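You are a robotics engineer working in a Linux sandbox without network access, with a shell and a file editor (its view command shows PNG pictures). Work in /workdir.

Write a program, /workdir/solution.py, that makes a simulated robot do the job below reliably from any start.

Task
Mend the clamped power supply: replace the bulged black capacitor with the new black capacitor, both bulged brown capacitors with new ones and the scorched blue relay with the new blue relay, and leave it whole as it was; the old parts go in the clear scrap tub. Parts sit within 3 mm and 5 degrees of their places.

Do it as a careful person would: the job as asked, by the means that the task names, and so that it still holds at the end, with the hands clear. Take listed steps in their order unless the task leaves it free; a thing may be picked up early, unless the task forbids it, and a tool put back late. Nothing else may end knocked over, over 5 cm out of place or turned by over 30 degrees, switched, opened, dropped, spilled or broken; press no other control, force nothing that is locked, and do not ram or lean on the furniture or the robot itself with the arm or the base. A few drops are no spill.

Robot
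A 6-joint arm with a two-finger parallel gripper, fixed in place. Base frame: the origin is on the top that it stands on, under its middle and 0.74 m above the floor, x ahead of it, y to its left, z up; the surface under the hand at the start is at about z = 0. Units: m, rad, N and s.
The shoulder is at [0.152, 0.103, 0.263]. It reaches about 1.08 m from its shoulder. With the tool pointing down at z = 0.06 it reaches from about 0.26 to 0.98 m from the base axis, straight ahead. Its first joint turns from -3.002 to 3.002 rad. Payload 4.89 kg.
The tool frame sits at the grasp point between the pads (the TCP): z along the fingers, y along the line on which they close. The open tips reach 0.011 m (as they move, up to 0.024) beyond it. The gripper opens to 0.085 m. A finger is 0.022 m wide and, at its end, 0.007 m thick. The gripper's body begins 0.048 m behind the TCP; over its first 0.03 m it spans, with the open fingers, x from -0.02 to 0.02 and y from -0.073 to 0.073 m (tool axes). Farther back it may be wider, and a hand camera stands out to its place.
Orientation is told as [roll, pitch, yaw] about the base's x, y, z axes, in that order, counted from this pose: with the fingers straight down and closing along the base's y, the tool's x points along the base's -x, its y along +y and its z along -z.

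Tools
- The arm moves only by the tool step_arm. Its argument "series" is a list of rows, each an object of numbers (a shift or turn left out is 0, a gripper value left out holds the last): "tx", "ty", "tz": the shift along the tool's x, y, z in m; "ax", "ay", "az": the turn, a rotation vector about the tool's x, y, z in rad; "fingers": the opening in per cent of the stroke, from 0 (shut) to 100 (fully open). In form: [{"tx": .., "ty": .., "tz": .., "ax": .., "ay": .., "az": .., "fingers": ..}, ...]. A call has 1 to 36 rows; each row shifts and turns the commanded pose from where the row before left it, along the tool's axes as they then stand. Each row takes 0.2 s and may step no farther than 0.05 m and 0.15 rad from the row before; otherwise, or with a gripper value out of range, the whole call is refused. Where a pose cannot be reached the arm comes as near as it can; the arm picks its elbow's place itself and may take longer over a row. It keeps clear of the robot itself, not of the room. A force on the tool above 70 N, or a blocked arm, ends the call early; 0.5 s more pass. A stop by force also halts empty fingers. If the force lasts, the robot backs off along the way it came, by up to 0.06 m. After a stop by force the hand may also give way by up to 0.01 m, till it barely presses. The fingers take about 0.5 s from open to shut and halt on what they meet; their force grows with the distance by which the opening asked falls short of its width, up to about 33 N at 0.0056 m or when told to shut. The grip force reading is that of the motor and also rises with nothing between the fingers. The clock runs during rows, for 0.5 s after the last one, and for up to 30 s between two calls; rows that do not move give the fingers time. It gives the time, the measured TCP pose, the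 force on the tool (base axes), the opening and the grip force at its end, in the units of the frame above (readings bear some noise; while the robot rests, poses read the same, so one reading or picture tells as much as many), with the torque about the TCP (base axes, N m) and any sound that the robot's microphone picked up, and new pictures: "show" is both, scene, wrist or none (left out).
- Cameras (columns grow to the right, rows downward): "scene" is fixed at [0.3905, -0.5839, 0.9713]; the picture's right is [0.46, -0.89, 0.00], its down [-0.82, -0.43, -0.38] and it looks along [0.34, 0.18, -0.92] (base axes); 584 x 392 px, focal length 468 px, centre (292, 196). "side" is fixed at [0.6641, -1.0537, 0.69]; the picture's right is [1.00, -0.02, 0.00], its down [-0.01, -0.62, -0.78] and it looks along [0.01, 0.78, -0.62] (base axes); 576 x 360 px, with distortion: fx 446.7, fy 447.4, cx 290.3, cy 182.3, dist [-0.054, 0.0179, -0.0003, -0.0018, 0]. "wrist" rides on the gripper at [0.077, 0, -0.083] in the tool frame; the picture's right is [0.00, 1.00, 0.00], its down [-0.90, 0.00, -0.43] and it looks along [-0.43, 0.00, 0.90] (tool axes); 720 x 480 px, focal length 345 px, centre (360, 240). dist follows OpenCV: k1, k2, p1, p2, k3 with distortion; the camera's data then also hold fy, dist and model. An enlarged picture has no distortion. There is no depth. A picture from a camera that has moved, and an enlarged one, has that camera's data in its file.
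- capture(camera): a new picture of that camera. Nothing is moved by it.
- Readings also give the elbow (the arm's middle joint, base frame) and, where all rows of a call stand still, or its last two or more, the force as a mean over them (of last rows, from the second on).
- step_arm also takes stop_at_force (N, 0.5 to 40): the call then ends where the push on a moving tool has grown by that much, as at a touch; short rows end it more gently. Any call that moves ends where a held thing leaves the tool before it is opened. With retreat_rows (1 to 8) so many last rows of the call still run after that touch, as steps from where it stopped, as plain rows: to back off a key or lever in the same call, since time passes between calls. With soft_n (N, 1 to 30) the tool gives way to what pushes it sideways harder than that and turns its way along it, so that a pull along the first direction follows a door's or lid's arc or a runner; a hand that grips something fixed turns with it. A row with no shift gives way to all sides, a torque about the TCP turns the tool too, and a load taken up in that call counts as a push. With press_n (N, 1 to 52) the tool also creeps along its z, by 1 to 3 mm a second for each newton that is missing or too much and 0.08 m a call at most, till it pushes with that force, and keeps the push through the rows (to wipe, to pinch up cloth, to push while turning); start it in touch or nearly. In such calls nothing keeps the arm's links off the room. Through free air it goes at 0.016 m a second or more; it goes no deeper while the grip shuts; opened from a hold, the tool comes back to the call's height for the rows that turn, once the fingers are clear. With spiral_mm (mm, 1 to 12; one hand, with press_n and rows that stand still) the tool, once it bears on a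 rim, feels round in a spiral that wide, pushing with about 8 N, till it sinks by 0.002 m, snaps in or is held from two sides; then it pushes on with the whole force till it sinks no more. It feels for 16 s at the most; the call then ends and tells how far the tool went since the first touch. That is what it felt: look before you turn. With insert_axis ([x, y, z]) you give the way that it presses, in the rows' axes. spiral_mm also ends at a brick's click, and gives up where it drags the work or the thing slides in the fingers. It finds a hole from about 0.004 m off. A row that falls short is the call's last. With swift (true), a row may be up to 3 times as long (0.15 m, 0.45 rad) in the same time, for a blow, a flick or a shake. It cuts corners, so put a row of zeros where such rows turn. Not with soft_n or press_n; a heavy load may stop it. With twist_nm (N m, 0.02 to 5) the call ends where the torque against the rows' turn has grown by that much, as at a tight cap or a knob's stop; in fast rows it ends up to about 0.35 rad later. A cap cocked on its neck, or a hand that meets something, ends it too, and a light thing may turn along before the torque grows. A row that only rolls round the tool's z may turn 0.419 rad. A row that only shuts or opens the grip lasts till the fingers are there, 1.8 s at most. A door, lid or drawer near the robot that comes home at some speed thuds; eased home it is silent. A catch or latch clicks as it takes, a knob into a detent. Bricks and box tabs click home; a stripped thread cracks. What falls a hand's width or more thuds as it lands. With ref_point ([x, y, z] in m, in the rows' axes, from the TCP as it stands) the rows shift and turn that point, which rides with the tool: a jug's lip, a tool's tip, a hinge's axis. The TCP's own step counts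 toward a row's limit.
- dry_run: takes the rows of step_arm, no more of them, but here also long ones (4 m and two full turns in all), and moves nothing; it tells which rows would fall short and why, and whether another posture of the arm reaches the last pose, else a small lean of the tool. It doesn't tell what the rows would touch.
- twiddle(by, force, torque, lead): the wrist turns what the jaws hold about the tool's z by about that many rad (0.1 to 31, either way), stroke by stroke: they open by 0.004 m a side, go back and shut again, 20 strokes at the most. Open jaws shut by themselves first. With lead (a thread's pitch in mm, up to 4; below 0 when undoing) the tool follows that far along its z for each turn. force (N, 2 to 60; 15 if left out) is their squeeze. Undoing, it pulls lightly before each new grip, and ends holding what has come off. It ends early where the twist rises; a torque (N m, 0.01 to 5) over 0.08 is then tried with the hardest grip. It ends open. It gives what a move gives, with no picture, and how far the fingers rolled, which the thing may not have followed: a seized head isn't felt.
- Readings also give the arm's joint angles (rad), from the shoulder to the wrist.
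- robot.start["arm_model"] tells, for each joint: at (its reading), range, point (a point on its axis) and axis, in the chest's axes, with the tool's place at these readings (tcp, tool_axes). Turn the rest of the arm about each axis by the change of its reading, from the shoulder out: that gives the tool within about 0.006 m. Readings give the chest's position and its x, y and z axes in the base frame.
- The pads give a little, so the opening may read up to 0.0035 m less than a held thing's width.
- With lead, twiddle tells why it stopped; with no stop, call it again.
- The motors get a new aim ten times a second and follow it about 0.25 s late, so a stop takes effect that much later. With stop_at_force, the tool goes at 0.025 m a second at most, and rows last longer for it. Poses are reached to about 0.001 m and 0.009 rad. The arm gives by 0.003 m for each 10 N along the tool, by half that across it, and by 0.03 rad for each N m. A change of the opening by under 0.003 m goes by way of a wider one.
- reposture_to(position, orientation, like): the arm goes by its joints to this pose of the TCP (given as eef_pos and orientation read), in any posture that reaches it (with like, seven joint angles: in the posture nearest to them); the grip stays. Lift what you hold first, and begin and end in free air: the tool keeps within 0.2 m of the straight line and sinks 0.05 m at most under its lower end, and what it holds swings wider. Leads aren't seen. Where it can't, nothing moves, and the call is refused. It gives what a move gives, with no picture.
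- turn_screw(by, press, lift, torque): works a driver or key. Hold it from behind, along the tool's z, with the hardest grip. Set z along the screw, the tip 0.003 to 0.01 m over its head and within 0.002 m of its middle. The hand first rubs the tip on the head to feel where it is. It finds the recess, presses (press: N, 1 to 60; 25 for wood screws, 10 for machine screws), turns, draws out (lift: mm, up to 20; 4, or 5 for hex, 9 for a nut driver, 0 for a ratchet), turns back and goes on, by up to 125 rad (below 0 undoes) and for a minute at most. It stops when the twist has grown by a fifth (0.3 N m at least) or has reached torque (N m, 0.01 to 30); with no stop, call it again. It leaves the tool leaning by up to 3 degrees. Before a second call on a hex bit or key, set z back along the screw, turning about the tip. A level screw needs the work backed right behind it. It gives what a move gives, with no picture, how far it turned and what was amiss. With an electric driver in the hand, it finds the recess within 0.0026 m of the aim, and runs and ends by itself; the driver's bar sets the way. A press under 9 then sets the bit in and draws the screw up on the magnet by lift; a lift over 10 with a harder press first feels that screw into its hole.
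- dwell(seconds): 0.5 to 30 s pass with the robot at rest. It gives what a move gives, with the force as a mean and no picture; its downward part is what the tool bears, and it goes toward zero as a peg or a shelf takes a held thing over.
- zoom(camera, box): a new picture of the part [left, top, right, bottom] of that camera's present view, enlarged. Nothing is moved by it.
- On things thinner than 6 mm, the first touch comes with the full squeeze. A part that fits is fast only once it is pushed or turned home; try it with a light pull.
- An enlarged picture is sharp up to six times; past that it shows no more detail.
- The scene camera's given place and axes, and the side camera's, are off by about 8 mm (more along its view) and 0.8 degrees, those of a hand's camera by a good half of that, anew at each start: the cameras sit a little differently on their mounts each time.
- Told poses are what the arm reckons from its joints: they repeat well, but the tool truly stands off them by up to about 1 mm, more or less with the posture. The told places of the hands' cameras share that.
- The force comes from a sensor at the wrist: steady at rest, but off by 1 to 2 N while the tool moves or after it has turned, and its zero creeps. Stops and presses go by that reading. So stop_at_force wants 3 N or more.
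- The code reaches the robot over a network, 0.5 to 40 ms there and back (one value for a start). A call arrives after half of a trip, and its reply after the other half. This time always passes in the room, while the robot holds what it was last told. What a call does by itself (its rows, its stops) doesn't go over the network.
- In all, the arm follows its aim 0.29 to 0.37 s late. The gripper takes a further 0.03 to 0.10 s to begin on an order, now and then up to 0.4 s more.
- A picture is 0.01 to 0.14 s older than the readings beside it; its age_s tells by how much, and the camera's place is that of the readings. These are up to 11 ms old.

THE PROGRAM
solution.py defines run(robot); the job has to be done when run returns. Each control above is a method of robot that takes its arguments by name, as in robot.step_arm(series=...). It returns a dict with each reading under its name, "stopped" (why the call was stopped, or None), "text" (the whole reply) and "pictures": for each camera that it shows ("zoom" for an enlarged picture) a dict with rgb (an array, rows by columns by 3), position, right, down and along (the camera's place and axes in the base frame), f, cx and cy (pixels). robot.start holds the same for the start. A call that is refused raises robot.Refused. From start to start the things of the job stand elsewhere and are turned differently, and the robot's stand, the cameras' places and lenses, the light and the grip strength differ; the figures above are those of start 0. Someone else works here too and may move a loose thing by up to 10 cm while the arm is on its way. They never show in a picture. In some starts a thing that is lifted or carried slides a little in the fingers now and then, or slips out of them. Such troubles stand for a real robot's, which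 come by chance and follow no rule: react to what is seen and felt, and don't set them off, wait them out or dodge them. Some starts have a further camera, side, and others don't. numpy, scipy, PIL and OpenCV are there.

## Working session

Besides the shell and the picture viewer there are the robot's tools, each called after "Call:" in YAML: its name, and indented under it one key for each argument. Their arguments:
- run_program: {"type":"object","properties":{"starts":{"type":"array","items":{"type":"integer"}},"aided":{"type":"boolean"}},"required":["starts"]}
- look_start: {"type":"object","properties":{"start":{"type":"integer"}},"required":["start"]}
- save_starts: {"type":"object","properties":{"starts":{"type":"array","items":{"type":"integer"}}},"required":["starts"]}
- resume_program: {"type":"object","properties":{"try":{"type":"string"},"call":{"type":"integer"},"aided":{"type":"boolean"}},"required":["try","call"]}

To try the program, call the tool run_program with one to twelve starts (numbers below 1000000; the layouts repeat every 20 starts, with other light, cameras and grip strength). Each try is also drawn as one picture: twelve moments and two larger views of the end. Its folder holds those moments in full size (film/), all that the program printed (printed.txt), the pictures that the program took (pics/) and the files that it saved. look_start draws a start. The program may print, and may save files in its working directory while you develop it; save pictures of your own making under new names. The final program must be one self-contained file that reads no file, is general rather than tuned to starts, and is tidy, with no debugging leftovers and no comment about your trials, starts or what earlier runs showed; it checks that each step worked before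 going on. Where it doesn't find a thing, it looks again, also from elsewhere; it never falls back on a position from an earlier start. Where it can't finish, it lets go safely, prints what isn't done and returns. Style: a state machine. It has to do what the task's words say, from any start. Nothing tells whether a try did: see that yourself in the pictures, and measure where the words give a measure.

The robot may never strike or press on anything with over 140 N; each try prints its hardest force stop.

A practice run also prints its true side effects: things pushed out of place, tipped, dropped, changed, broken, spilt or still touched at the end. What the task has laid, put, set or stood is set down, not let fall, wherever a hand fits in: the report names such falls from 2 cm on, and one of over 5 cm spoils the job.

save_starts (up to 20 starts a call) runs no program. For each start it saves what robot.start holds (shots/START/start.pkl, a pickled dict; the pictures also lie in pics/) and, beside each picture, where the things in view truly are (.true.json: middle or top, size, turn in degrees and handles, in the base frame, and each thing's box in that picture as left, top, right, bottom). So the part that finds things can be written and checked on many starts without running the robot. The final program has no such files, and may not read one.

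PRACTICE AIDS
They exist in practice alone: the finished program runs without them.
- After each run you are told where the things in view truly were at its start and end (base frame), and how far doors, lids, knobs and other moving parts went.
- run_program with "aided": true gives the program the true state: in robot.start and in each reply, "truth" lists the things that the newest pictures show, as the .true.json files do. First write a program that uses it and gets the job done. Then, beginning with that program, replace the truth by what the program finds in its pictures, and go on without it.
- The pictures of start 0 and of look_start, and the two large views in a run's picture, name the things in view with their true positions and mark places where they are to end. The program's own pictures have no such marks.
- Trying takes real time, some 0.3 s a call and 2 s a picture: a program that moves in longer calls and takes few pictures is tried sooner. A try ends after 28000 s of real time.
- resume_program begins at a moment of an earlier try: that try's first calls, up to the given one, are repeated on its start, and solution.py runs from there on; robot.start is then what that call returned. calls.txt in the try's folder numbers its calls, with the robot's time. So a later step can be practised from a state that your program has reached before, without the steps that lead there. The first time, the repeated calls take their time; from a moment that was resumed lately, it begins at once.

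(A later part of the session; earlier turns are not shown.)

```bash
cd /workdir && ls && wc -l src/* && cat src/a_base.py src/b_view.py
```

```text
build.sh
debug_tail.py
dev.py
ed.py
explib.py
lg.sh
mont.py
old_collect.py
ov.py
pics
runs
shots
solution.py
src
start0
t1.py
t10.py
t11.py
t12.py
t13.py
t14.py
t15.py
t16.py
t2.py
t3.py
t4.py
t5.py
t6.py
t7.py
t8.py
t9.py
x1.py
  240 src/a_base.py
  212 src/b_view.py
  206 src/c_things.py
  231 src/d_plan.py
  279 src/e_sight.py
  516 src/f_states.py
 1684 total
"""Mends the clamped power supply: swaps its three capacitors and its relay.

Lengths are in metres and angles in radians.  The station frame has its origin on the bench
under the relay's place, x along the row of parts (away from the black capacitor) and y toward
the instruction card.  A part's frame has its origin in the middle of its top face, z up and
its white stripe toward -x.
"""
import copy
import functools
import itertools
from dataclasses import dataclass

import cv2
import numpy as np
from scipy.optimize import least_squares
from scipy.spatial.transform import Rotation

UP = np.array([0.0, 0.0, 1.0])
FINGERS_DOWN = np.diag([-1.0, 1.0, -1.0])
STROKE = 0.085
MM = 0.001


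class Trouble(Exception):
    """A step did not work."""


# ---------------------------------------------------------------------------- geometry

def wrap(angle):
    return (angle + np.pi) % (2 * np.pi) - np.pi


def unit(v):
    return v / np.maximum(np.linalg.norm(v, axis=-1, keepdims=True), 1e-12)


def rot_z(a):
    c, s = np.cos(a), np.sin(a)
    return np.array([[c, -s, 0.0], [s, c, 0.0], [0.0, 0.0, 1.0]])


def rot_y(a):
    c, s = np.cos(a), np.sin(a)
    return np.array([[c, 0.0, s], [0.0, 1.0, 0.0], [-s, 0.0, c]])


def rot_vec(v):
    return cv2.Rodrigues(np.asarray(v, float))[0]


def vec_of(R):
    return Rotation.from_matrix(R).as_rotvec()


def hand_axes(yaw, lean=0.0):
    """Tool axes with the camera behind the heading `yaw` and the fingers leaning ahead by `lean`."""
    return rot_z(yaw) @ rot_y(-lean) @ FINGERS_DOWN


def grid(*axes):
    return np.stack(np.meshgrid(*axes, indexing="ij"), -1).reshape(-1, len(axes))


def square(span, step):
    line = np.arange(-round(span / step), round(span / step) + 1) * step
    return grid(line, line, [0.0])


def circle(radius, z=0.0, n=72):
    a = np.arange(n) * 2 * np.pi / n
    return np.c_[radius * np.cos(a), radius * np.sin(a), np.full(n, z)]


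class Pose:
    """A place `p` and axes `R`."""

    def __init__(self, p=(0.0, 0.0, 0.0), R=np.eye(3)):
        self.p, self.R = np.array(p, float), np.array(R, float)

    def __matmul__(self, other):
        return Pose(self.p + self.R @ other.p, self.R @ other.R)

    def inv(self):
        return Pose(-self.R.T @ self.p, self.R.T)

    def out(self, points):
        """From this frame into its parent."""
        return np.asarray(points, float) @ self.R.T + self.p

    def into(self, points):
        return (np.asarray(points, float) - self.p) @ self.R

    def shifted(self, d):
        return Pose(self.p + d, self.R)

    def at_height(self, z):
        return Pose([self.p[0], self.p[1], z], self.R)

    def nudged(self, x):
        """Shifted and turned by the six numbers `x`, in its own axes."""
        return self @ Pose(x[:3], rot_vec(x[3:6]))

    @property
    def yaw(self):
        return float(np.arctan2(-self.R[0, 1], self.R[1, 1]))


def level(x, y, z, yaw):
    return Pose([x, y, z], rot_z(yaw))


# ---------------------------------------------------------------------------- the arm

class Kinematics:
    """Closed-form joint angles of the arm in the posture in which it starts."""

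    def __init__(self, start):
        model = start["arm_model"]
        point = np.array(model["point"])
        self.foot = np.array(start["chest position"]) + point[0]
        side = np.array(model["axis"][1])
        link = [b - a for a, b in zip(point[2:], point[3:])]
        self.upper, self.fore = (np.linalg.norm(v - side * (v @ side)) for v in link[:2])
        self.wrist = abs(link[3] @ model["axis"][5])
        self.offset = (point[6] - point[0]) @ side
        self.hand = (model["tcp"] - point[5]) @ model["axis"][6]
        self.range = np.array(model["range"])[[0, 1, 3, 4, 5, 6]]

    def solve(self, pose, spare=0.002):
        """Joint angles and the corners of the arm, or None where the pose is out of reach."""
        x, z = pose.R[:, 0], pose.R[:, 2]
        outer = pose.p - self.hand * z - self.foot
        span = np.hypot(outer[0], outer[1])
        if span < 2 * self.offset:
            return None
        q1 = np.arctan2(outer[1], outer[0]) - np.arcsin(self.offset / span)
        ahead, side = rot_z(q1)[:, 0], rot_z(q1)[:, 1]
        if abs(z @ side) > 0.95:
            return None
        link = unit(np.cross(z, side))
        inner = outer - self.wrist * link
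        r, h = inner @ ahead, inner[2]
        reach = np.hypot(r, h)
        if not 0.25 < reach < self.upper + self.fore - spare:
            return None
        q3 = np.arccos((reach ** 2 - self.upper ** 2 - self.fore ** 2) / (2 * self.upper * self.fore))
        q2 = np.arctan2(r, h) - np.arctan2(self.fore * np.sin(q3), self.upper + self.fore * np.cos(q3))
        q4 = q2 + q3 - np.arctan2(-link[2], link @ ahead)
        q6 = np.arctan2(-np.cross(link, x) @ z, -link @ x)
        q = np.array([q1, q2, q3, q4, np.arccos(z @ side), q6])
        if (q < self.range[:, 0] + 0.04).any() or (q > self.range[:, 1] - 0.04).any():
            return None
        elbow = self.upper * (np.sin(q2) * ahead + np.cos(q2) * UP)
        return q, self.foot + np.array([elbow, r * ahead + h * UP, inner, outer])

    def reaches(self, pose, spare=0.002):
        return self.solve(pose, spare) is not None

    def bearing(self, p):
        """The heading of the arm when the hand hangs over `p`."""
        d = p - self.foot
        return np.arctan2(d[1], d[0]) - np.arcsin(self.offset / max(np.hypot(d[0], d[1]), 2 * self.offset))


def opening(width):
    return float(np.clip(100 * width / STROKE, 0, 100))


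class Arm:
    """Straight moves of the hand, and the latest readings."""

    def __init__(self, robot):
        self.robot = robot
        self.kinematics = Kinematics(robot.start)
        self.offset = np.zeros(3)
        self.read(robot.start)

    def read(self, reply):
        self.told = Pose(reply["eef_pos"], Rotation.from_euler("xyz", reply["orientation"]).as_matrix() @ FINGERS_DOWN)
        self.width = reply["gripper_width"]
        self.force = np.array(reply["wrist_force"])
        self.stopped = reply["stopped"]
        self.sounds = " ".join(line for line in reply["text"].splitlines() if line.startswith("heard"))
        return reply

    @property
    def pose(self):
        return self.told.shifted(self.offset)

    def anchor(self, p):
        """Ties the readings to the place `p` that the hand camera gives for the tool."""
        self.offset = p - self.told.p

    def send(self, rows, **options):
        for i in range(0, len(rows), 36):
            self.read(self.robot.step_arm(series=rows[i:i + 36], **options))
            if self.stopped:
                break

    def line(self, start, goal, step):
        """Poses from `start` to `goal`; the wrist turns the way round that its joint allows."""
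        bearing = self.kinematics.bearing
        a, b = bearing(start.p), bearing(goal.p)
        turn = wrap(goal.yaw - start.yaw)
        if abs(turn) > 0.1:
            ends = [self.kinematics.solve(pose, 1e-5) for pose in (start, goal)]
            if all(ends):
                wanted = (ends[1][0][0] - ends[1][0][5]) - (ends[0][0][0] - ends[0][0][5])
            else:
                wanted = b + wrap(goal.yaw - b) - a - wrap(start.yaw - a)
            turn += 2 * np.pi * np.round((wanted - turn) / (2 * np.pi))
        rest = vec_of((rot_z(turn) @ start.R).T @ goal.R)
        n = int(max(1, np.ceil(np.linalg.norm(goal.p - start.p) / step),
                    np.ceil(np.hypot(abs(turn), np.linalg.norm(rest)) / 0.13)))
        return [Pose(start.p + t * (goal.p - start.p), rot_z(t * turn) @ start.R @ rot_vec(t * rest))
                for t in np.arange(1, n + 1) / n]

    def rows_through(self, poses, width=None):
        rows, last = [], self.pose
        for pose in poses:
            step = last.inv() @ pose
            rows.append(dict(zip(("tx", "ty", "tz", "ax", "ay", "az"), map(float, [*step.p, *vec_of(step.R)]))))
            last = pose
        if width is not None:
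            rows[0]["fingers"] = opening(width)
        return rows

    def move(self, *goals, width=None, step=0.04, rest=0, **options):
        """Goes through the goals in straight lines, then stands still for `rest` rows."""
        poses = [self.pose]
        for goal in goals:
            poses += self.line(poses[-1], goal, step)
        self.send(self.rows_through(poses[1:], width) + [{"tz": 0.0}] * rest, **options)

    def shift(self, d, **options):
        self.move(self.pose.shifted(np.asarray(d, float)), **options)

    def grip(self, width):
        self.send([{"fingers": opening(width)}])


# ---------------------------------------------------------------------------- pictures

BRIGHT, BLUE, RED = np.array([[1, 1, 1], [-3, 0, 3], [3, -3, 0]], np.float32) / 3
SEEN = 0.55
GIVE = 0.75 * MM


def log_colour(rgb):
    return np.log(np.asarray(rgb, np.float32) + 10)


def sample(image, pixels):
    """Values of `image` at fractional pixels; zero outside."""
    flat = np.clip(pixels, -9, 9999).reshape(-1, 2).astype(np.float32)
    n = len(flat)
    padded = np.zeros((n // 1024 * 1024 + 1024, 2), np.float32)
    padded[:n] = flat
    values = cv2.remap(image, padded.reshape(-1, 1024, 2), None, cv2.INTER_LINEAR)
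    return values.reshape((-1,) + image.shape[2:])[:n].reshape(pixels.shape[:-1] + image.shape[2:])


def cells(frame, box, cell):
    """A raster of points on the plane of `frame`: columns along x, rows along y."""
    x, y = np.meshgrid(np.arange(box[0], box[2], cell), np.arange(box[1], box[3], cell))
    return frame.out(np.dstack([x, y, 0 * x]))


class View:
    """A picture with the pose of its camera (x right, y down, z along the view)."""

    def __init__(self, picture, correction=Pose()):
        axes = np.array([picture["right"], picture["down"], picture["along"]], float).T
        u, _, vt = np.linalg.svd(axes)
        self.told = Pose(picture["position"], u @ vt)
        self.pose = self.told @ correction
        self.rgb = np.ascontiguousarray(picture["rgb"], np.uint8)
        self.f = np.array([picture["f"], picture.get("fy") or picture["f"]], float)
        self.centre = np.array([picture["cx"], picture["cy"]]) - 0.5
        self.size = np.array(self.rgb.shape[1::-1])
        self.mask = np.ones(self.rgb.shape[:2], np.float32)
        self.blurred = (None, None)

    def pixels(self, points):
        q = self.pose.into(points)
        return q[..., :2] / np.maximum(q[..., 2:], 1e-4) * self.f + self.centre

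    def sees(self, points):
        return sample(self.mask, self.pixels(points)) > 0.99

    def hide(self, corners):
        """Leaves out the part of the picture that a convex body covers."""
        outline = cv2.convexHull(np.clip(self.pixels(corners), -1e5, 1e5).astype(np.int32))
        cv2.fillConvexPoly(self.mask, outline, 0.0)

    def smooth(self, place, length):
        """The picture blurred by about `length` at the distance of `place`."""
        pixels = length * self.f[0] / np.linalg.norm(place - self.pose.p)
        sigma = 1.4 ** np.round(np.log(np.clip(pixels, 0.5, 12)) / np.log(1.4))
        if sigma != self.blurred[0]:
            self.blurred = sigma, cv2.GaussianBlur(self.rgb.astype(np.float32), (0, 0), sigma)
        return self.blurred[1]


# ---------------------------------------------------------------------------- shapes and their edges

def stroke(a, b, faces, higher, cue, weight, step):
    """Samples of a straight edge across which `cue` rises toward `higher`.

    It shows where exactly one of its two `faces` is turned to the camera.
    """
    a, b = np.array(a, float), np.array(b, float)
    length = np.linalg.norm(b - a)
    n = max(1, round(length / step))
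    rest = np.r_[unit(b - a), higher, cue, faces[0], faces[1], weight * length / n]
    return np.c_[a + np.outer((np.arange(n) + 0.5) / n, b - a), np.tile(rest, (n, 1))]


def patch(corners, face, cue, weight=1.0, step=1.5, sides=None):
    """The border of a convex patch on a flat face; `cue` is higher inside."""
    corners = np.array(corners, float)
    middle, edges = corners.mean(0), []
    for i in range(len(corners)) if sides is None else sides:
        a, b = corners[i], corners[(i + 1) % len(corners)]
        inward = np.cross(face, b - a)
        edges.append(stroke(a, b, (face, np.zeros(3)), unit(inward * (inward @ (middle - a))), cue, weight, step))
    return np.vstack(edges)


def oblong(x0, x1, y0, y1, z):
    return [(x0, y0, z), (x1, y0, z), (x1, y1, z), (x0, y1, z)]


def rounded(half_x, half_y, radius, n):
    """The outline of an oblong whose corners are rounded with `n` points each."""
    angles = (np.arange(4)[:, None] + (np.arange(n) + 0.5) / n).ravel() * np.pi / 2
    way = np.c_[np.cos(angles), np.sin(angles), 0 * angles]
    return np.sign(way) * [half_x - radius, half_y - radius, 0] + radius * way


def prism(outline, height, fillet, cue, weight=1.0, step=1.5):
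    """The silhouette of a convex prism below z = 0 with rounded rims; `cue` is higher inside."""
    following = np.roll(outline, -1, 0)
    normals = unit(np.cross(following - outline, UP))
    edges = []
    for a, b, normal, before in zip(outline, following, normals, np.roll(normals, 1, 0)):
        edges.append(stroke(a - fillet * UP, a - (height - fillet) * UP, (normal, before),
                            -unit(normal + before), cue, weight, step))
        for angle in np.array([1, 3, 5, 7]) * np.pi / 8:
            upper, out, lower = (np.sin(t) * normal + np.cos(t) * UP for t in angle + np.array([-1, 0, 1]) * np.pi / 8)
            shift = fillet * (out - normal) - (fillet if out[2] > 0 else height - fillet) * UP
            edges.append(stroke(a + shift, b + shift, (upper, lower), -out, cue, weight, step))
    return np.vstack(edges)


class Shape:
    """The edges by which a thing is known, given in millimetres in its own frame."""

    def __init__(self, *edges):
        table = np.vstack(edges)
        self.point, self.tangent, self.higher, self.cue = (table[:, i:i + 3] for i in (0, 3, 6, 9))
        self.point = self.point * MM
        self.faces, self.weight = table[:, 12:18].reshape(-1, 2, 3), table[:, 18]
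        self.grazing = np.where(self.faces[:, 1].any(1), 0.0, 0.2)[:, None]

    def trace(self, pose, view, most=2000):
        """The edges that face the camera: their points, the way across them, cues and weights."""
        toward = unit(pose.into(view.pose.p) - self.point)
        facing = np.einsum("ni,nki->nk", toward, self.faces) > self.grazing
        keep = np.flatnonzero(facing[:, 0] != facing[:, 1])
        keep = keep[::len(keep) // most + 1]
        across = np.cross(toward[keep], self.tangent[keep])
        weight = self.weight[keep] * np.linalg.norm(across, axis=1)
        across = unit(across * np.sum(across * self.higher[keep], 1, keepdims=True))
        return pose.out(self.point[keep]), across @ pose.R.T, self.cue[keep].astype(np.float32), weight

    def scores(self, pose, views, reach, offsets=np.zeros((1, 3)), most=2000):
        """How well the pictures show the edges within `reach`, up to 1, and how much edge was looked at.

        Both are given for each offset of the pose.
        """
        total, seen, whole = 0.0, 0.0, 1e-9
        for view in views:
            points, across, cue, weight = self.trace(pose, view, most)
            sides = [view.pixels(points + side * reach * across + offsets[:, None]) for side in (1, -1)]
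            high, low = (log_colour(sample(view.smooth(pose.p, reach / 3), side)) for side in sides)
            shown = (sample(view.mask, sides[0]) * sample(view.mask, sides[1]) > 0.99) * weight
            rise = np.maximum(np.tanh(np.einsum("mni,ni->mn", high - low, cue) / 0.25), -0.5)
            total, seen, whole = total + (rise * shown).sum(1), seen + shown.sum(1), whole + weight.sum()
        return total / np.maximum(seen, 0.6 * whole), seen

    def score(self, pose, views, reach=0.3 * MM, give=0.0):
        """The score of one pose, where each picture may be off by `give`."""
        return float(self.scores(pose, [self.aligned(pose, view, reach, give) for view in views], reach)[0][0])

    def evidence(self, pose, views, reach=0.3 * MM, give=0.0):
        """Grows with each edge that is shown and shrinks with each that is not."""
        score, seen = self.scores(pose, [self.aligned(pose, view, reach, give) for view in views], reach)
        return float((score[0] - 0.4) * seen[0])

    def aligned(self, pose, view, reach, give):
        """The view with its camera shifted sideways by up to `give`, so that it fits the pose best."""
        if not give:
            return view
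        offsets = square(give, give / 3) @ view.pose.R.T
        view = copy.copy(view)
        view.pose = view.pose.shifted(-offsets[self.scores(pose, [view], reach, offsets)[0].argmax()])
        return view

    def search(self, poses, offsets, views, reach):
        """The best of the poses, each tried at all offsets."""
        table = np.array([self.scores(pose, views, reach, offsets, most=90)[0] for pose in poses])
        i, j = np.unravel_index(table.argmax(), table.shape)
        return poses[i].shifted(offsets[j])

    def misses(self, pose, view, reach):
        """How far across each edge the picture shows it, and how much that counts."""
        points, across, cue, weight = self.trace(pose, view)
        along = np.cross(across, unit(points - view.pose.p))
        step = reach / 8
        offsets = np.arange(-11, 12) * step
        line = points[:, None] + offsets[:, None] * across[:, None]
        image = view.smooth(pose.p, step)
        colour = sum(sample(image, view.pixels(line + t * 0.3 * MM * along[:, None])) for t in (-1, 0, 1)) / 3
        level = np.einsum("nki,ni->nk", log_colour(colour), cue)
        rise = level[:, 4:-2] - level[:, 2:-4]
        peak = np.argmax(rise * np.exp(-0.7 * (offsets[3:-3] / reach) ** 2), 1) + 3
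        row = np.arange(len(points))
        near = peak[:, None] + np.arange(-3, 4)
        window = colour[row[:, None], near]
        slope = np.maximum(np.einsum("nki,ni->nk", np.diff(window, axis=1), window[:, 5] - window[:, 1]), 0) ** 2
        miss = offsets[peak] + step * (slope @ np.arange(-2.5, 3)) / (slope.sum(1) + 1e-9)
        strength = np.tanh(np.maximum(level[row, peak + 2] - level[row, peak - 2], 0) / 0.25) ** 2
        return points, across, miss, weight * strength * view.sees(line[:, [3, -4]]).all(1)

    def fit(self, pose, views, slack, reaches, axes=np.eye(3), first=None):
        """Draws the pose onto the edges; `slack` is how far from `first` it may go along and about `axes`."""
        first = first or pose
        x = np.r_[(pose.p - first.p) @ axes, vec_of(pose.R @ first.R.T) @ axes]
        for reach in reaches:
            points, across, miss, weight = map(np.concatenate, zip(*(self.misses(pose, v, reach) for v in views)))
            rows = np.c_[across @ axes, np.cross(points - pose.p, across) @ axes]
            noise = reach / 4
            change = np.zeros(6)
            for spread in (4, 2, 1, 1):
                w = weight / (1 + ((miss - rows @ change) / (spread * noise)) ** 2) ** 2 / (9 * noise) ** 2
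                change = np.linalg.solve(rows.T * w @ rows + np.diag(np.power(slack, -2.0)),
                                         rows.T * w @ miss - x / np.square(slack))
            x = x + change
            pose = Pose(first.p + axes @ x[:3], rot_vec(axes @ x[3:]) @ first.R)
        return pose
```

```bash
cd /workdir && cat src/c_things.py src/d_plan.py
```

```text
# ---------------------------------------------------------------------------- the things of the job

class Solid:
    """An obstacle: a box with rounded upright corners, hollow if it has a `wall`."""

    def __init__(self, pose, half, radius=0.0, wall=0.0):
        self.pose, self.half, self.radius, self.wall = pose, np.array(half, float), radius, wall

    def distance(self, points):
        q = np.abs(self.pose.into(points)) - self.half + [self.radius, self.radius, 0]
        side = box_distance(q[..., 0], q[..., 1]) - self.radius
        if self.wall:
            side = np.maximum(side, -side - self.wall)
        return box_distance(side, q[..., 2])

    def corners(self):
        ring = rounded(*self.half[:2], self.radius, 4)
        return self.pose.out(np.vstack([ring + self.half[2] * UP, ring - self.half[2] * UP]))


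def box_distance(a, b):
    return np.hypot(np.maximum(a, 0), np.maximum(b, 0)) + np.minimum(np.maximum(a, b), 0)


def block_of(frame, x0, x1, y0, y1, height, radius=0.0, wall=0.0):
    """A solid that stands on the plane of `frame`, given in millimetres."""
    middle = Pose(np.array([x0 + x1, y0 + y1, height]) / 2 * MM)
    return Solid(frame @ middle, np.array([x1 - x0, y1 - y0, height]) / 2 * MM, radius * MM, wall * MM)


class Kind:
    """A sort of part, given in millimetres.

    Its `body` looks the same however it is spun, its `marks` show the spin, and its `fine` print
    serves the last fit.  An old one is less blue at the points `hurt` than at the points `sound`.
    `socket` is what is printed on the board at its place.
    """

    def __init__(self, name, half, height, pins, body, marks, fine, hurt, sound, socket):
        self.name, self.half, self.height = name, np.array(half) * MM, height * MM
        self.length = (height + pins) * MM
        self.round = half[0] == half[1]
        self.body, self.marks, self.whole = Shape(*body), Shape(*marks), Shape(*body, *marks, *fine)
        self.hurt, self.sound, self.socket = hurt * MM, sound * MM, Shape(*socket)

    def solid(self, pose):
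        return Solid(pose @ Pose(-self.length / 2 * UP), [*self.half, self.length / 2], self.half[0] * self.round)

    def hull(self, pose):
        """Points that span the body and the tips of the pins."""
        ring = circle(self.half[0], n=24) if self.round else grid([-1, 0, 1], [-1, 0, 1], [0]) * [*self.half, 0]
        return pose.out(np.vstack([ring, ring - self.height * UP, ring * (0.4 if self.round else 0.7) - self.length * UP]))

    def middle(self, pose):
        return pose.out(-self.height / 2 * UP)

    def resting(self, R, place):
        """The pose with the axes `R` in which it rests on the point `place`."""
        pose = Pose(R[:, 2] * self.height / 2, R)
        return pose.shifted(place - self.hull(pose)[:, 2].min() * UP)

    def levelled(self, R):
        """The nearest axes to `R` in which it can rest."""
        if self.round and abs(R[2, 2]) < 0.8:
            up = unit(UP - R[2, 2] * R[:, 2])
        else:
            face = 2 if self.round else np.abs(R[2]).argmax()
            up = R[:, face] * np.sign(R[2, face])
        return rot_vec(unit(np.cross(up, UP)) * np.arccos(min(up[2], 1.0))) @ R

    def attitudes(self):
        """The ways in which it can rest, each with a half turn of headings; opposite headings look alike."""
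        quarter, halves = np.pi / 2, np.radians(np.arange(0, 360, 10)).reshape(2, -1)
        if self.round:
            return [(np.eye(3), [0.0]), (rot_y(np.pi), [0.0])] + [(rot_y(quarter), half) for half in halves]
        sides = [rot_y(quarter) @ rot_z(k * quarter) for k in range(4)]
        return [(rot_y(np.pi), halves[0])] + list(itertools.product([np.eye(3)] + sides, halves))


def holes(*places):
    return [patch(circle(radius, n=16) + [x, y, 0], UP, cue, 2.0)
            for x, y in places for radius, cue in ((1.25, -BRIGHT), (2.2, BLUE))]


def capacitor(name, radius, height, disc, cross, stripe_end, dash_width, dashes):
    body = [prism(circle(radius, n=24), height, 1.0, -BRIGHT, 0.5),
            patch(circle(disc, n=24), UP, BRIGHT, sides=[i for i in range(24) if not 10 <= i < 14])]
    marks, sweep = [], np.radians(25)
    for side in (1, -1):
        out = np.array([-np.cos(sweep), side * np.sin(sweep), 0])
        inward = side * np.cross(UP, out)
        marks.append(stroke(out * (disc + 0.4), out * (radius - 0.4), (UP, 0 * UP), inward, BRIGHT, 3.0, 0.5))
        marks.append(stroke(out * radius - UP, out * radius - stripe_end * UP, (out, 0 * UP), inward, BRIGHT, 1.0, 1.5))
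    fine = [patch(oblong(-a, a, -b, b, 0), UP, -BRIGHT, 0.5) for a, b in ((cross, 0.25), (0.25, cross))]
    for top, bottom in dashes:
        corners = [(-radius, y * dash_width / 2, -z) for y, z in ((1, top), (1, bottom), (-1, bottom), (-1, top))]
        fine.append(patch(corners, (-1, 0, 0), -BRIGHT, step=0.6))
    return Kind(name, (radius, radius), height, 6, body, marks, fine,
                circle(0.2 * disc, n=12), circle(0.93 * disc, n=12), holes((-5, -3.3), (-5, 3.3), (5, 0)))


def relay(name):
    bar = patch(oblong(-14.3, -11.5, -6.75, 6.75, 0), UP, BRIGHT, 2.0, 0.7)
    return Kind(name, (15, 8), 24, 5, [prism(rounded(15, 8, 0.8, 2), 24, 0.8, BLUE), bar], [bar], [],
                circle(3.0, n=12) + [7, 0, 0], grid([-10.7], np.arange(-6, 7), [0]),
                holes((-10.8, -4.8), (-10.8, 4.8), (6, 0), (12, 0)))


BLACK_CAP = capacitor("black capacitor", 15, 35, 11.1, 9.05, 30.7, 2.4, [(5.4, 10.7), (13.3, 18.6), (21.3, 26.6)])
BROWN_CAP = capacitor("brown capacitor", 11, 30, 8.15, 6.65, 24.7, 1.8, [(4, 8.3), (10.4, 14.7), (17, 21.3)])
RELAY = relay("blue relay")

# The design of the station, in millimetres in its own frame.
BOARD_Z = 30 * MM
SOCKETS = [("C1", BLACK_CAP, -55, 10), ("C7", BROWN_CAP, 47, 4), ("C8", BROWN_CAP, 80, 4), ("RL1", RELAY, 0, 0)]
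LABELS = np.array([(-55.30, -13.78, 7), (-0.74, -15.93, 10.5), (46.69, -15.78, 7), (80.07, -16.01, 7),
                   (53.81, 56.27, 15), (71.45, 56.23, 16)])
MAT = (-148, 356, -50, 263)
WORK_AREA = (-176, 560, -280, 330)
CLAMP = [(-110, 125, -30, 107, 14), (-134, 148, 26, 50, 9), (-100, 110, -27, 103, 30),
         (-107, -91, -23, 99, 34), (103, 119, -23, 99, 34)]
FITTINGS = [(-80, -33, 36, 48, 33), (-5, 84, 29, 40, 33), (-25, -14, 40, 49, 34), (-82, -59, 52, 74, 49),
            (-50, -30, 61, 70, 45), (-82, -70, 82, 91, 43), (-8, 34, 52, 88, 60), (52, 88, 62, 71, 40),
            (-58, -17, 82, 97, 62), (46, 91, 82, 97, 62)]
NEIGHBOURS = [(-700, -205, -45, 500, 55), (-700, -170, 290, 500, 270), (600, 1200, -200, 500, 70),
              (560, 1200, 260, 500, 270)]
STATION = Shape(patch(oblong(*MAT, 0), UP, RED, step=12),
                patch(oblong(-110, 125, -30, 107, 10), UP, -RED, step=12),
                *(patch(oblong(x, x + 15, -23, 99, 33), UP, BLUE, 2.0, 8) for x in (-106.5, 103.5)))
TUB = Shape(patch(rounded(72, 57, 24, 5) + 45 * UP, UP, BLUE, step=4), patch(rounded(64, 49, 16, 5), UP, BLUE, 0.5, 4))
BLOCK = Shape(patch(oblong(-72, 72, -48, 48, 14), UP, BRIGHT, step=4))
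CARD = Shape(patch([(-210, 0, 0), (210, 0, 0), (210, 50, 100), (-210, 50, 100)], unit(np.array([0, -2, 1])), BLUE,
                   step=8, sides=[0, 1, 3]))


@dataclass(eq=False)
class Part:
    """One part and where it is: "socket", "loose", "hand", "tub" or "missing"."""
    kind: Kind
    old: bool
    where: str
    pose: Pose
    searches: int = 0

    @property
    def name(self):
        return ("old " if self.old else "new ") + self.kind.name

    @property
    def middle(self):
        return self.kind.middle(self.pose)

    @property
    def upright(self):
        return self.pose.R[2, 2] > 0.9


class Bench:
    """All that is known of the workplace."""

    def __init__(self, station):
        self.station = station
        self.tub = self.block = self.card = None
        self.parts, self.strangers = [], []

    def seat(self, kind, x, y):
        return self.station @ Pose([x * MM, y * MM, BOARD_Z + kind.height])

    def furniture(self):
        solids = [block_of(self.station, *box) for box in CLAMP + FITTINGS + NEIGHBOURS]
        if self.tub:
            solids += [block_of(self.tub, -72, 72, -57, 57, 46, 24, wall=8), block_of(self.tub, -66, 66, -51, 51, 4, 18)]
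        if self.block:
            solids.append(block_of(self.block, -72, 72, -48, 48, 14))
        card, half = (self.card, 213) if self.card else (self.station @ Pose([0.1, 0.235, 0]), 400)
        return solids + [block_of(card, -half, half, 0.45 * z - 2, 200, z + 45) for z in range(0, 270, 45)]

    def solids(self, without=None):
        return self.furniture() + [part.kind.solid(part.pose) for part in self.parts
                                   if part is not without and part.where in ("socket", "loose", "tub")]

    def ground(self, points):
        """The points, brought to the height of what a part would rest on there."""
        z = np.zeros(len(points))
        for frame, (x0, x1, y0, y1, height) in ((self.station, CLAMP[2]), (self.block, (-72, 72, -48, 48, 14)),
                                                (self.tub, (-66, 66, -51, 51, 4))):
            if frame:
                x, y = frame.into(points)[:, :2].T / MM
                z[(x0 < x) & (x < x1) & (y0 < y) & (y < y1)] = height * MM
        return np.c_[points[:, :2], z + self.station.p[2]]

    def place_tub(self, pose):
        """Notes where the tub stands; what is in it has gone along."""
        for part in self.parts:
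            if part.where == "tub" and self.tub and pose:
                part.pose = pose @ self.tub.inv() @ part.pose
        self.tub = pose

    def in_tub(self, point):
        return self.tub is not None and (np.abs(self.tub.into(point)[:2]) < [0.066, 0.051]).all()


def gaps(solids, points):
    return np.min([solid.distance(points) for solid in solids], 0)


# ---------------------------------------------------------------------------- planning

FINGER = np.array([(0, 37), (0, 0), (7.5, 0), (13.5, 8), (16, 30), (32, 43), (34, 56)]) * MM
CAMERAS = [(38, 92, -16, 16, -125, -72), (-62, -37, -20, 20, -130, -72)]
LEANS = (0, 15, -15, 25, -25, 35, -35, 45, -45, 55, -55)
HOVER = 45 * MM
LITTER = 36 * MM  # what may lie about unseen is no taller than this and the usual gap
SNUG, ROOMY = 2.5 * MM, 6 * MM


def tip_reach(width):
    return 0.024 - 0.013 * (width / STROKE) ** 2


def finger_points(width, side, profile):
    """Points of one finger in the tool frame; `profile` holds (outward, back from the tip)."""
    y, z = side * (width / 2 + profile[:, 0]), tip_reach(width) - profile[:, 1]
    return np.vstack([np.c_[np.full(len(y), x), y, z] for x in np.linspace(-11, 11, 5) * MM])


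@functools.lru_cache(maxsize=64)
def hand_points(width):
    """Points on the hand in the tool frame, and the berth that each is given."""
    profile = np.vstack([np.linspace(a, b, 2 + int(np.linalg.norm(b - a) / 0.005)) for a, b in zip(FINGER, FINGER[1:])])
    fingers = np.vstack([finger_points(width, side, profile) for side in (1, -1)])
    body = [grid([-20, 0, 20], np.linspace(-70, 70, 11), [-48, -63, -78])]
    body += [circle(40, z, 16) for z in range(-75, -200, -25)]
    body += [grid(*(np.linspace(box[i], box[i + 1], 4) for i in (0, 2, 4))) for box in CAMERAS]
    body = np.vstack(body) * MM
    return np.vstack([fingers, body]), np.r_[np.zeros(len(fingers)), np.full(len(body), 4 * MM)]


def jaw_axes(closing, lean):
    """Tool axes that close along `closing` and point down as well as they can, then lean ahead."""
    z = unit(closing[2] * closing - UP)
    return np.c_[np.cross(closing, z), closing, z] @ rot_y(-lean)


@dataclass
class Grasp:
    """A hold on a part: the tool in the part's frame, the width held and the play on each side."""
    tool: Pose
    width: float
    play: float
    lean: float

    @property
    def open(self):
        return self.width + 2 * self.play


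def cheapest(options, judge):
    """The best of (cost, choice); `judge` adds a further cost, or rules a choice out with None."""
    best, least = None, np.inf
    for cost, choice in sorted(options, key=lambda option: option[0]):
        if cost >= least:
            break
        more = judge(choice)
        if more is not None and cost + more < least:
            best, least = choice, cost + more
    return best


class Planner:
    """Chooses grasps, places and paths that are in reach and keep clear of what is on the bench."""

    def __init__(self, arm, bench):
        self.arm, self.kinematics, self.bench = arm, arm.kinematics, bench
        self.foot = Solid(Pose([*self.kinematics.foot[:2], 0.0]), [0.15, 0.15, 0.3], 0.15)

    @property
    def home(self):
        return Pose(self.bench.station.out([0.03, -0.08, 0.2]), hand_axes(self.bench.station.yaw))

    def clearance(self, tool, width, solids, load=None, spare=0.008, floor=0.0):
        """The least gap around hand, wrist and load; below zero where the pose is out of reach."""
        solution = self.kinematics.solve(tool, spare)
        if solution is None:
            return -1.0
        elbow, inner, _, outer = solution[1]
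        arm = np.vstack([np.linspace(inner, elbow, 8)[:4], np.linspace(inner, outer, 4)])
        points, berth = hand_points(round(width, 3))
        points, berth = np.vstack([tool.out(points), arm]), np.r_[berth, np.full(len(arm), 0.065)]
        if load is not None:
            points, berth = np.vstack([points, tool.out(load)]), np.r_[berth, np.zeros(len(load))]
        low = (points[:, 2] - berth).min()
        near = [s for s in solids if s.pose.p[2] + s.half[2] > low - 0.03] + [self.foot]
        return min(low - floor - self.bench.station.p[2], (gaps(near, points) - berth).min())

    def risk(self, tool, width, solids, least=0.6 * MM):
        """The cost of going straight down to this pose, or None if the hand cannot."""
        if not self.kinematics.reaches(tool.shifted(HOVER * UP), 0.004):
            return None
        gap = self.clearance(tool, width, solids)
        return None if gap < least else 0.25 * max(0.0, 4 - gap / MM)

    def route(self, goal, width, solids, load):
        """Poses through which the hand gets to `goal`: up, across and down."""
        start = self.arm.pose
        for via in ([], [self.home]):
            for height in (0.0, 0.09, 0.11, 0.135, 0.17, 0.23, 0.32):
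                path = [pose.at_height(max(pose.p[2], height)) for pose in [start] + via + [goal]]
                if all(self.passes(a, b, width, solids, load) for a, b in zip(path, path[1:])):
                    return path + [goal]
        raise Trouble("no free path for the hand")

    def passes(self, start, goal, width, solids, load):
        poses = [start] + self.arm.line(start, goal, 0.02)
        if any(self.clearance(pose, width, solids, load, 0.001, LITTER) < 8 * MM for pose in poses):
            return False
        joints = [self.kinematics.solve(pose, 0.001)[0] for pose in poses]
        return np.abs(np.diff(joints, axis=0)).max() < 0.6

    def viewpoint(self, target, toward, distance, mount, width, load=None, centred=0.3):
        """A pose from which the camera sees `target`, from the direction `toward` if it can."""
        solids, now = self.bench.solids(), self.arm.pose
        inward = unit((self.kinematics.foot - target) * [1, 1, 0])
        options = []
        bends = [0 * UP] + [size * way for size in (0.25, 0.5, 0.8, 1.2) for way in (inward, 2 * UP - inward)]
        for bend, farther in itertools.product(bends, (0.0, 0.06)):
            sight = unit(unit(toward) + bend)
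            eye = target + (distance + farther) * sight
            for turn, lean in itertools.product(np.arange(-6, 6) * np.pi / 6, np.arange(-0.7, 0.7, 0.15)):
                R = hand_axes(self.bench.station.yaw + turn, lean)
                x, y, z = (R @ mount.R).T @ unit(target - eye)
                if abs(x) < 0.55 * z and -0.35 * z < y < 0.02 * z:
                    swing = abs(wrap(self.bench.station.yaw + turn - now.yaw)) + 0.3 * abs(turn)
                    cost = 5 * (np.linalg.norm(sight - unit(toward)) + farther) + 0.2 * swing
                    cost += centred * np.hypot(x, y + 0.15) / z
                    options.append((cost, Pose(eye - R @ mount.p, R)))

        def judge(tool):
            return 0.0 if self.clearance(tool, width, solids, load, floor=LITTER) > 15 * MM else None

        return cheapest(options, judge)

    def grasps(self, part):
        """All ways to take hold of the part, each with its cost."""
        kind, R = part.kind, part.pose.R
        standing = abs(R[2, 2]) > 0.9
        if kind.round and standing:
            closings = [(R @ rot_z(a)[:, 1], 2 * kind.half[0], 0.3 * abs(a)) for a in np.arange(-12, 12) * np.pi / 12]
        else:
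            across = [(unit(np.cross(R[:, 2], UP)), 2 * kind.half[0], 0.0)] if kind.round else \
                     [(R[:, 1], 2 * kind.half[1], 0.0), (R[:, 0], 2 * kind.half[0], 0.8)]
            closings = [(side * way, width, cost + 0.2 * (side < 0))
                        for way, width, cost in across + [(R[:, 2], kind.length, 2.0)] if abs(way[2]) < 0.6
                        for side in (1, -1)]
        for way, width, cost in closings:
            if width == kind.length:
                holds = [(kind.length / 2, past, 0.0) for past in (9 * MM, 6 * MM)]
            elif part.upright:
                holds = [(kind.height - 16 * MM, 10 * MM, 0.0), (4 * MM, 10 * MM, 0.7)]
            else:
                holds = [(share * kind.height, past * MM, 0.06 * (10 - past) + 0.5 - share)
                         for share in (0.3, 0.5) for past in (10, 6, 3, 0)]
            for lean, (depth, past, more) in itertools.product(np.radians(LEANS), holds):
                if past + 11 * MM * abs(np.sin(lean)) < 3 * MM:
                    continue
                axes = jaw_axes(way, lean)
                tool = Pose(part.pose.out(-depth * UP) - (tip_reach(width) - past) * axes[:, 2], axes)
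                for play in (ROOMY, SNUG):
                    yield cost + more + 1.5 * abs(lean) + 0.3 * (play == SNUG), \
                        Grasp(part.pose.inv() @ tool, width, play, lean)

    def grasp(self, part, seat):
        """The best grasp, and whether it lets the part go straight into `seat`."""
        solids = self.bench.solids(without=part)
        options = list(self.grasps(part))

        def picking(grasp):
            return self.risk(part.pose @ grasp.tool, grasp.open, solids)

        def seating(grasp):
            risks = picking(grasp), self.risk(seat @ grasp.tool, grasp.width + 2 * SNUG, solids)
            return None if None in risks else sum(risks)

        def staging(grasp):
            risk = picking(grasp)
            pose = None if risk is None else self.stage(part, grasp.tool, grasp.open, 3 * MM)
            if pose is None:
                return None
            return risk + 10 * (1 - pose.R[2, 2]) + 4 * (1 + (pose @ grasp.tool).R[2, 2])

        if part.old:
            return cheapest(options, picking), False
        direct = part.upright and cheapest([o for o in options if abs(o[1].lean) < 0.3], seating)
        return (direct, True) if direct else (cheapest(options, staging), False)

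    def free_places(self, part):
        """Open places on the bench in front of the board, the handiest first."""
        station = self.bench.station
        places = station.out(grid(np.arange(-100, 320, 30), np.arange(-250, -100, 30), [0]) * MM)
        room = gaps(self.bench.solids(without=part) + self.bench.strangers, places + 5 * MM * UP)
        span = np.linalg.norm((places - self.kinematics.foot)[:, :2], axis=1)
        cost = np.abs(span - 0.62) + np.linalg.norm(places - station.p, axis=1) - 4 * np.minimum(room, 0.09)
        return [places[i] for i in np.argsort(cost) if room[i] > 0.045]

    def stage(self, part, hold, width, least=0.6 * MM):
        """Where to set the part down in the open, as near to upright as this hold allows."""
        solids, flat = self.bench.solids(without=part), part.kind.levelled(part.pose.R)
        attitudes = [part.kind.levelled(rot_vec(flat @ hold.R[:, 1] * k * np.pi / 2) @ flat) for k in (0, 1, -1)]
        for attitude in sorted(attitudes, key=lambda A: -round(A[2, 2])):
            if (attitude @ hold.R)[2, 2] > -0.4:
                continue
            heading = Pose(R=attitude if attitude[2, 2] > 0.9 else attitude @ hold.R).yaw
            for place in self.free_places(part)[:12:4]:
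                for turn in sorted(np.arange(-5, 7) * np.pi / 6, key=abs):
                    pose = part.kind.resting(rot_z(self.bench.station.yaw + turn - heading) @ attitude, place)
                    if self.risk(pose @ hold, width, solids, least) is not None:
                        return pose
        return None

    def scrap_place(self, part, hold, width, avoid):
        """Where to set the part down in the tub: far away, so that the near side stays free for the rest."""
        bench, kind = self.bench, part.kind
        solids, inside = bench.solids(without=part), block_of(bench.tub, -64, 64, -49, 49, 200, 16)
        taken = [other.kind.solid(other.pose) for other in bench.parts if other.where == "tub"] + avoid
        spots = bench.tub.out(grid(np.arange(-48, 49, 6), np.arange(-33, 34, 6), [4]) * MM) - bench.tub.p
        options = []
        for turn, lean in itertools.product(np.arange(-2, 3) * np.pi / 4, (0.0, 0.25, 0.5)):
            pose = kind.resting(hand_axes(bench.tub.yaw + turn, lean) @ hold.R.T, bench.tub.p)
            outlines = kind.hull(pose) + spots[:, None]
            room = np.minimum(gaps(taken, outlines), 0.01).min(1) if taken else np.full(len(spots), 0.01)
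            fits = (inside.distance(outlines + 0.02 * UP).max(1) < -5 * MM) & (room > 4 * MM)
            span = np.linalg.norm((bench.tub.p + spots - self.kinematics.foot)[:, :2], axis=1)
            costs = 0.05 * abs(turn) + 10 * lean - 10 * span - 40 * room
            options += [(cost, pose.shifted(spot)) for cost, spot in zip(costs[fits], spots[fits])]
        return cheapest(options, lambda pose: self.risk(pose @ hold, width + 2 * MM, solids))
```

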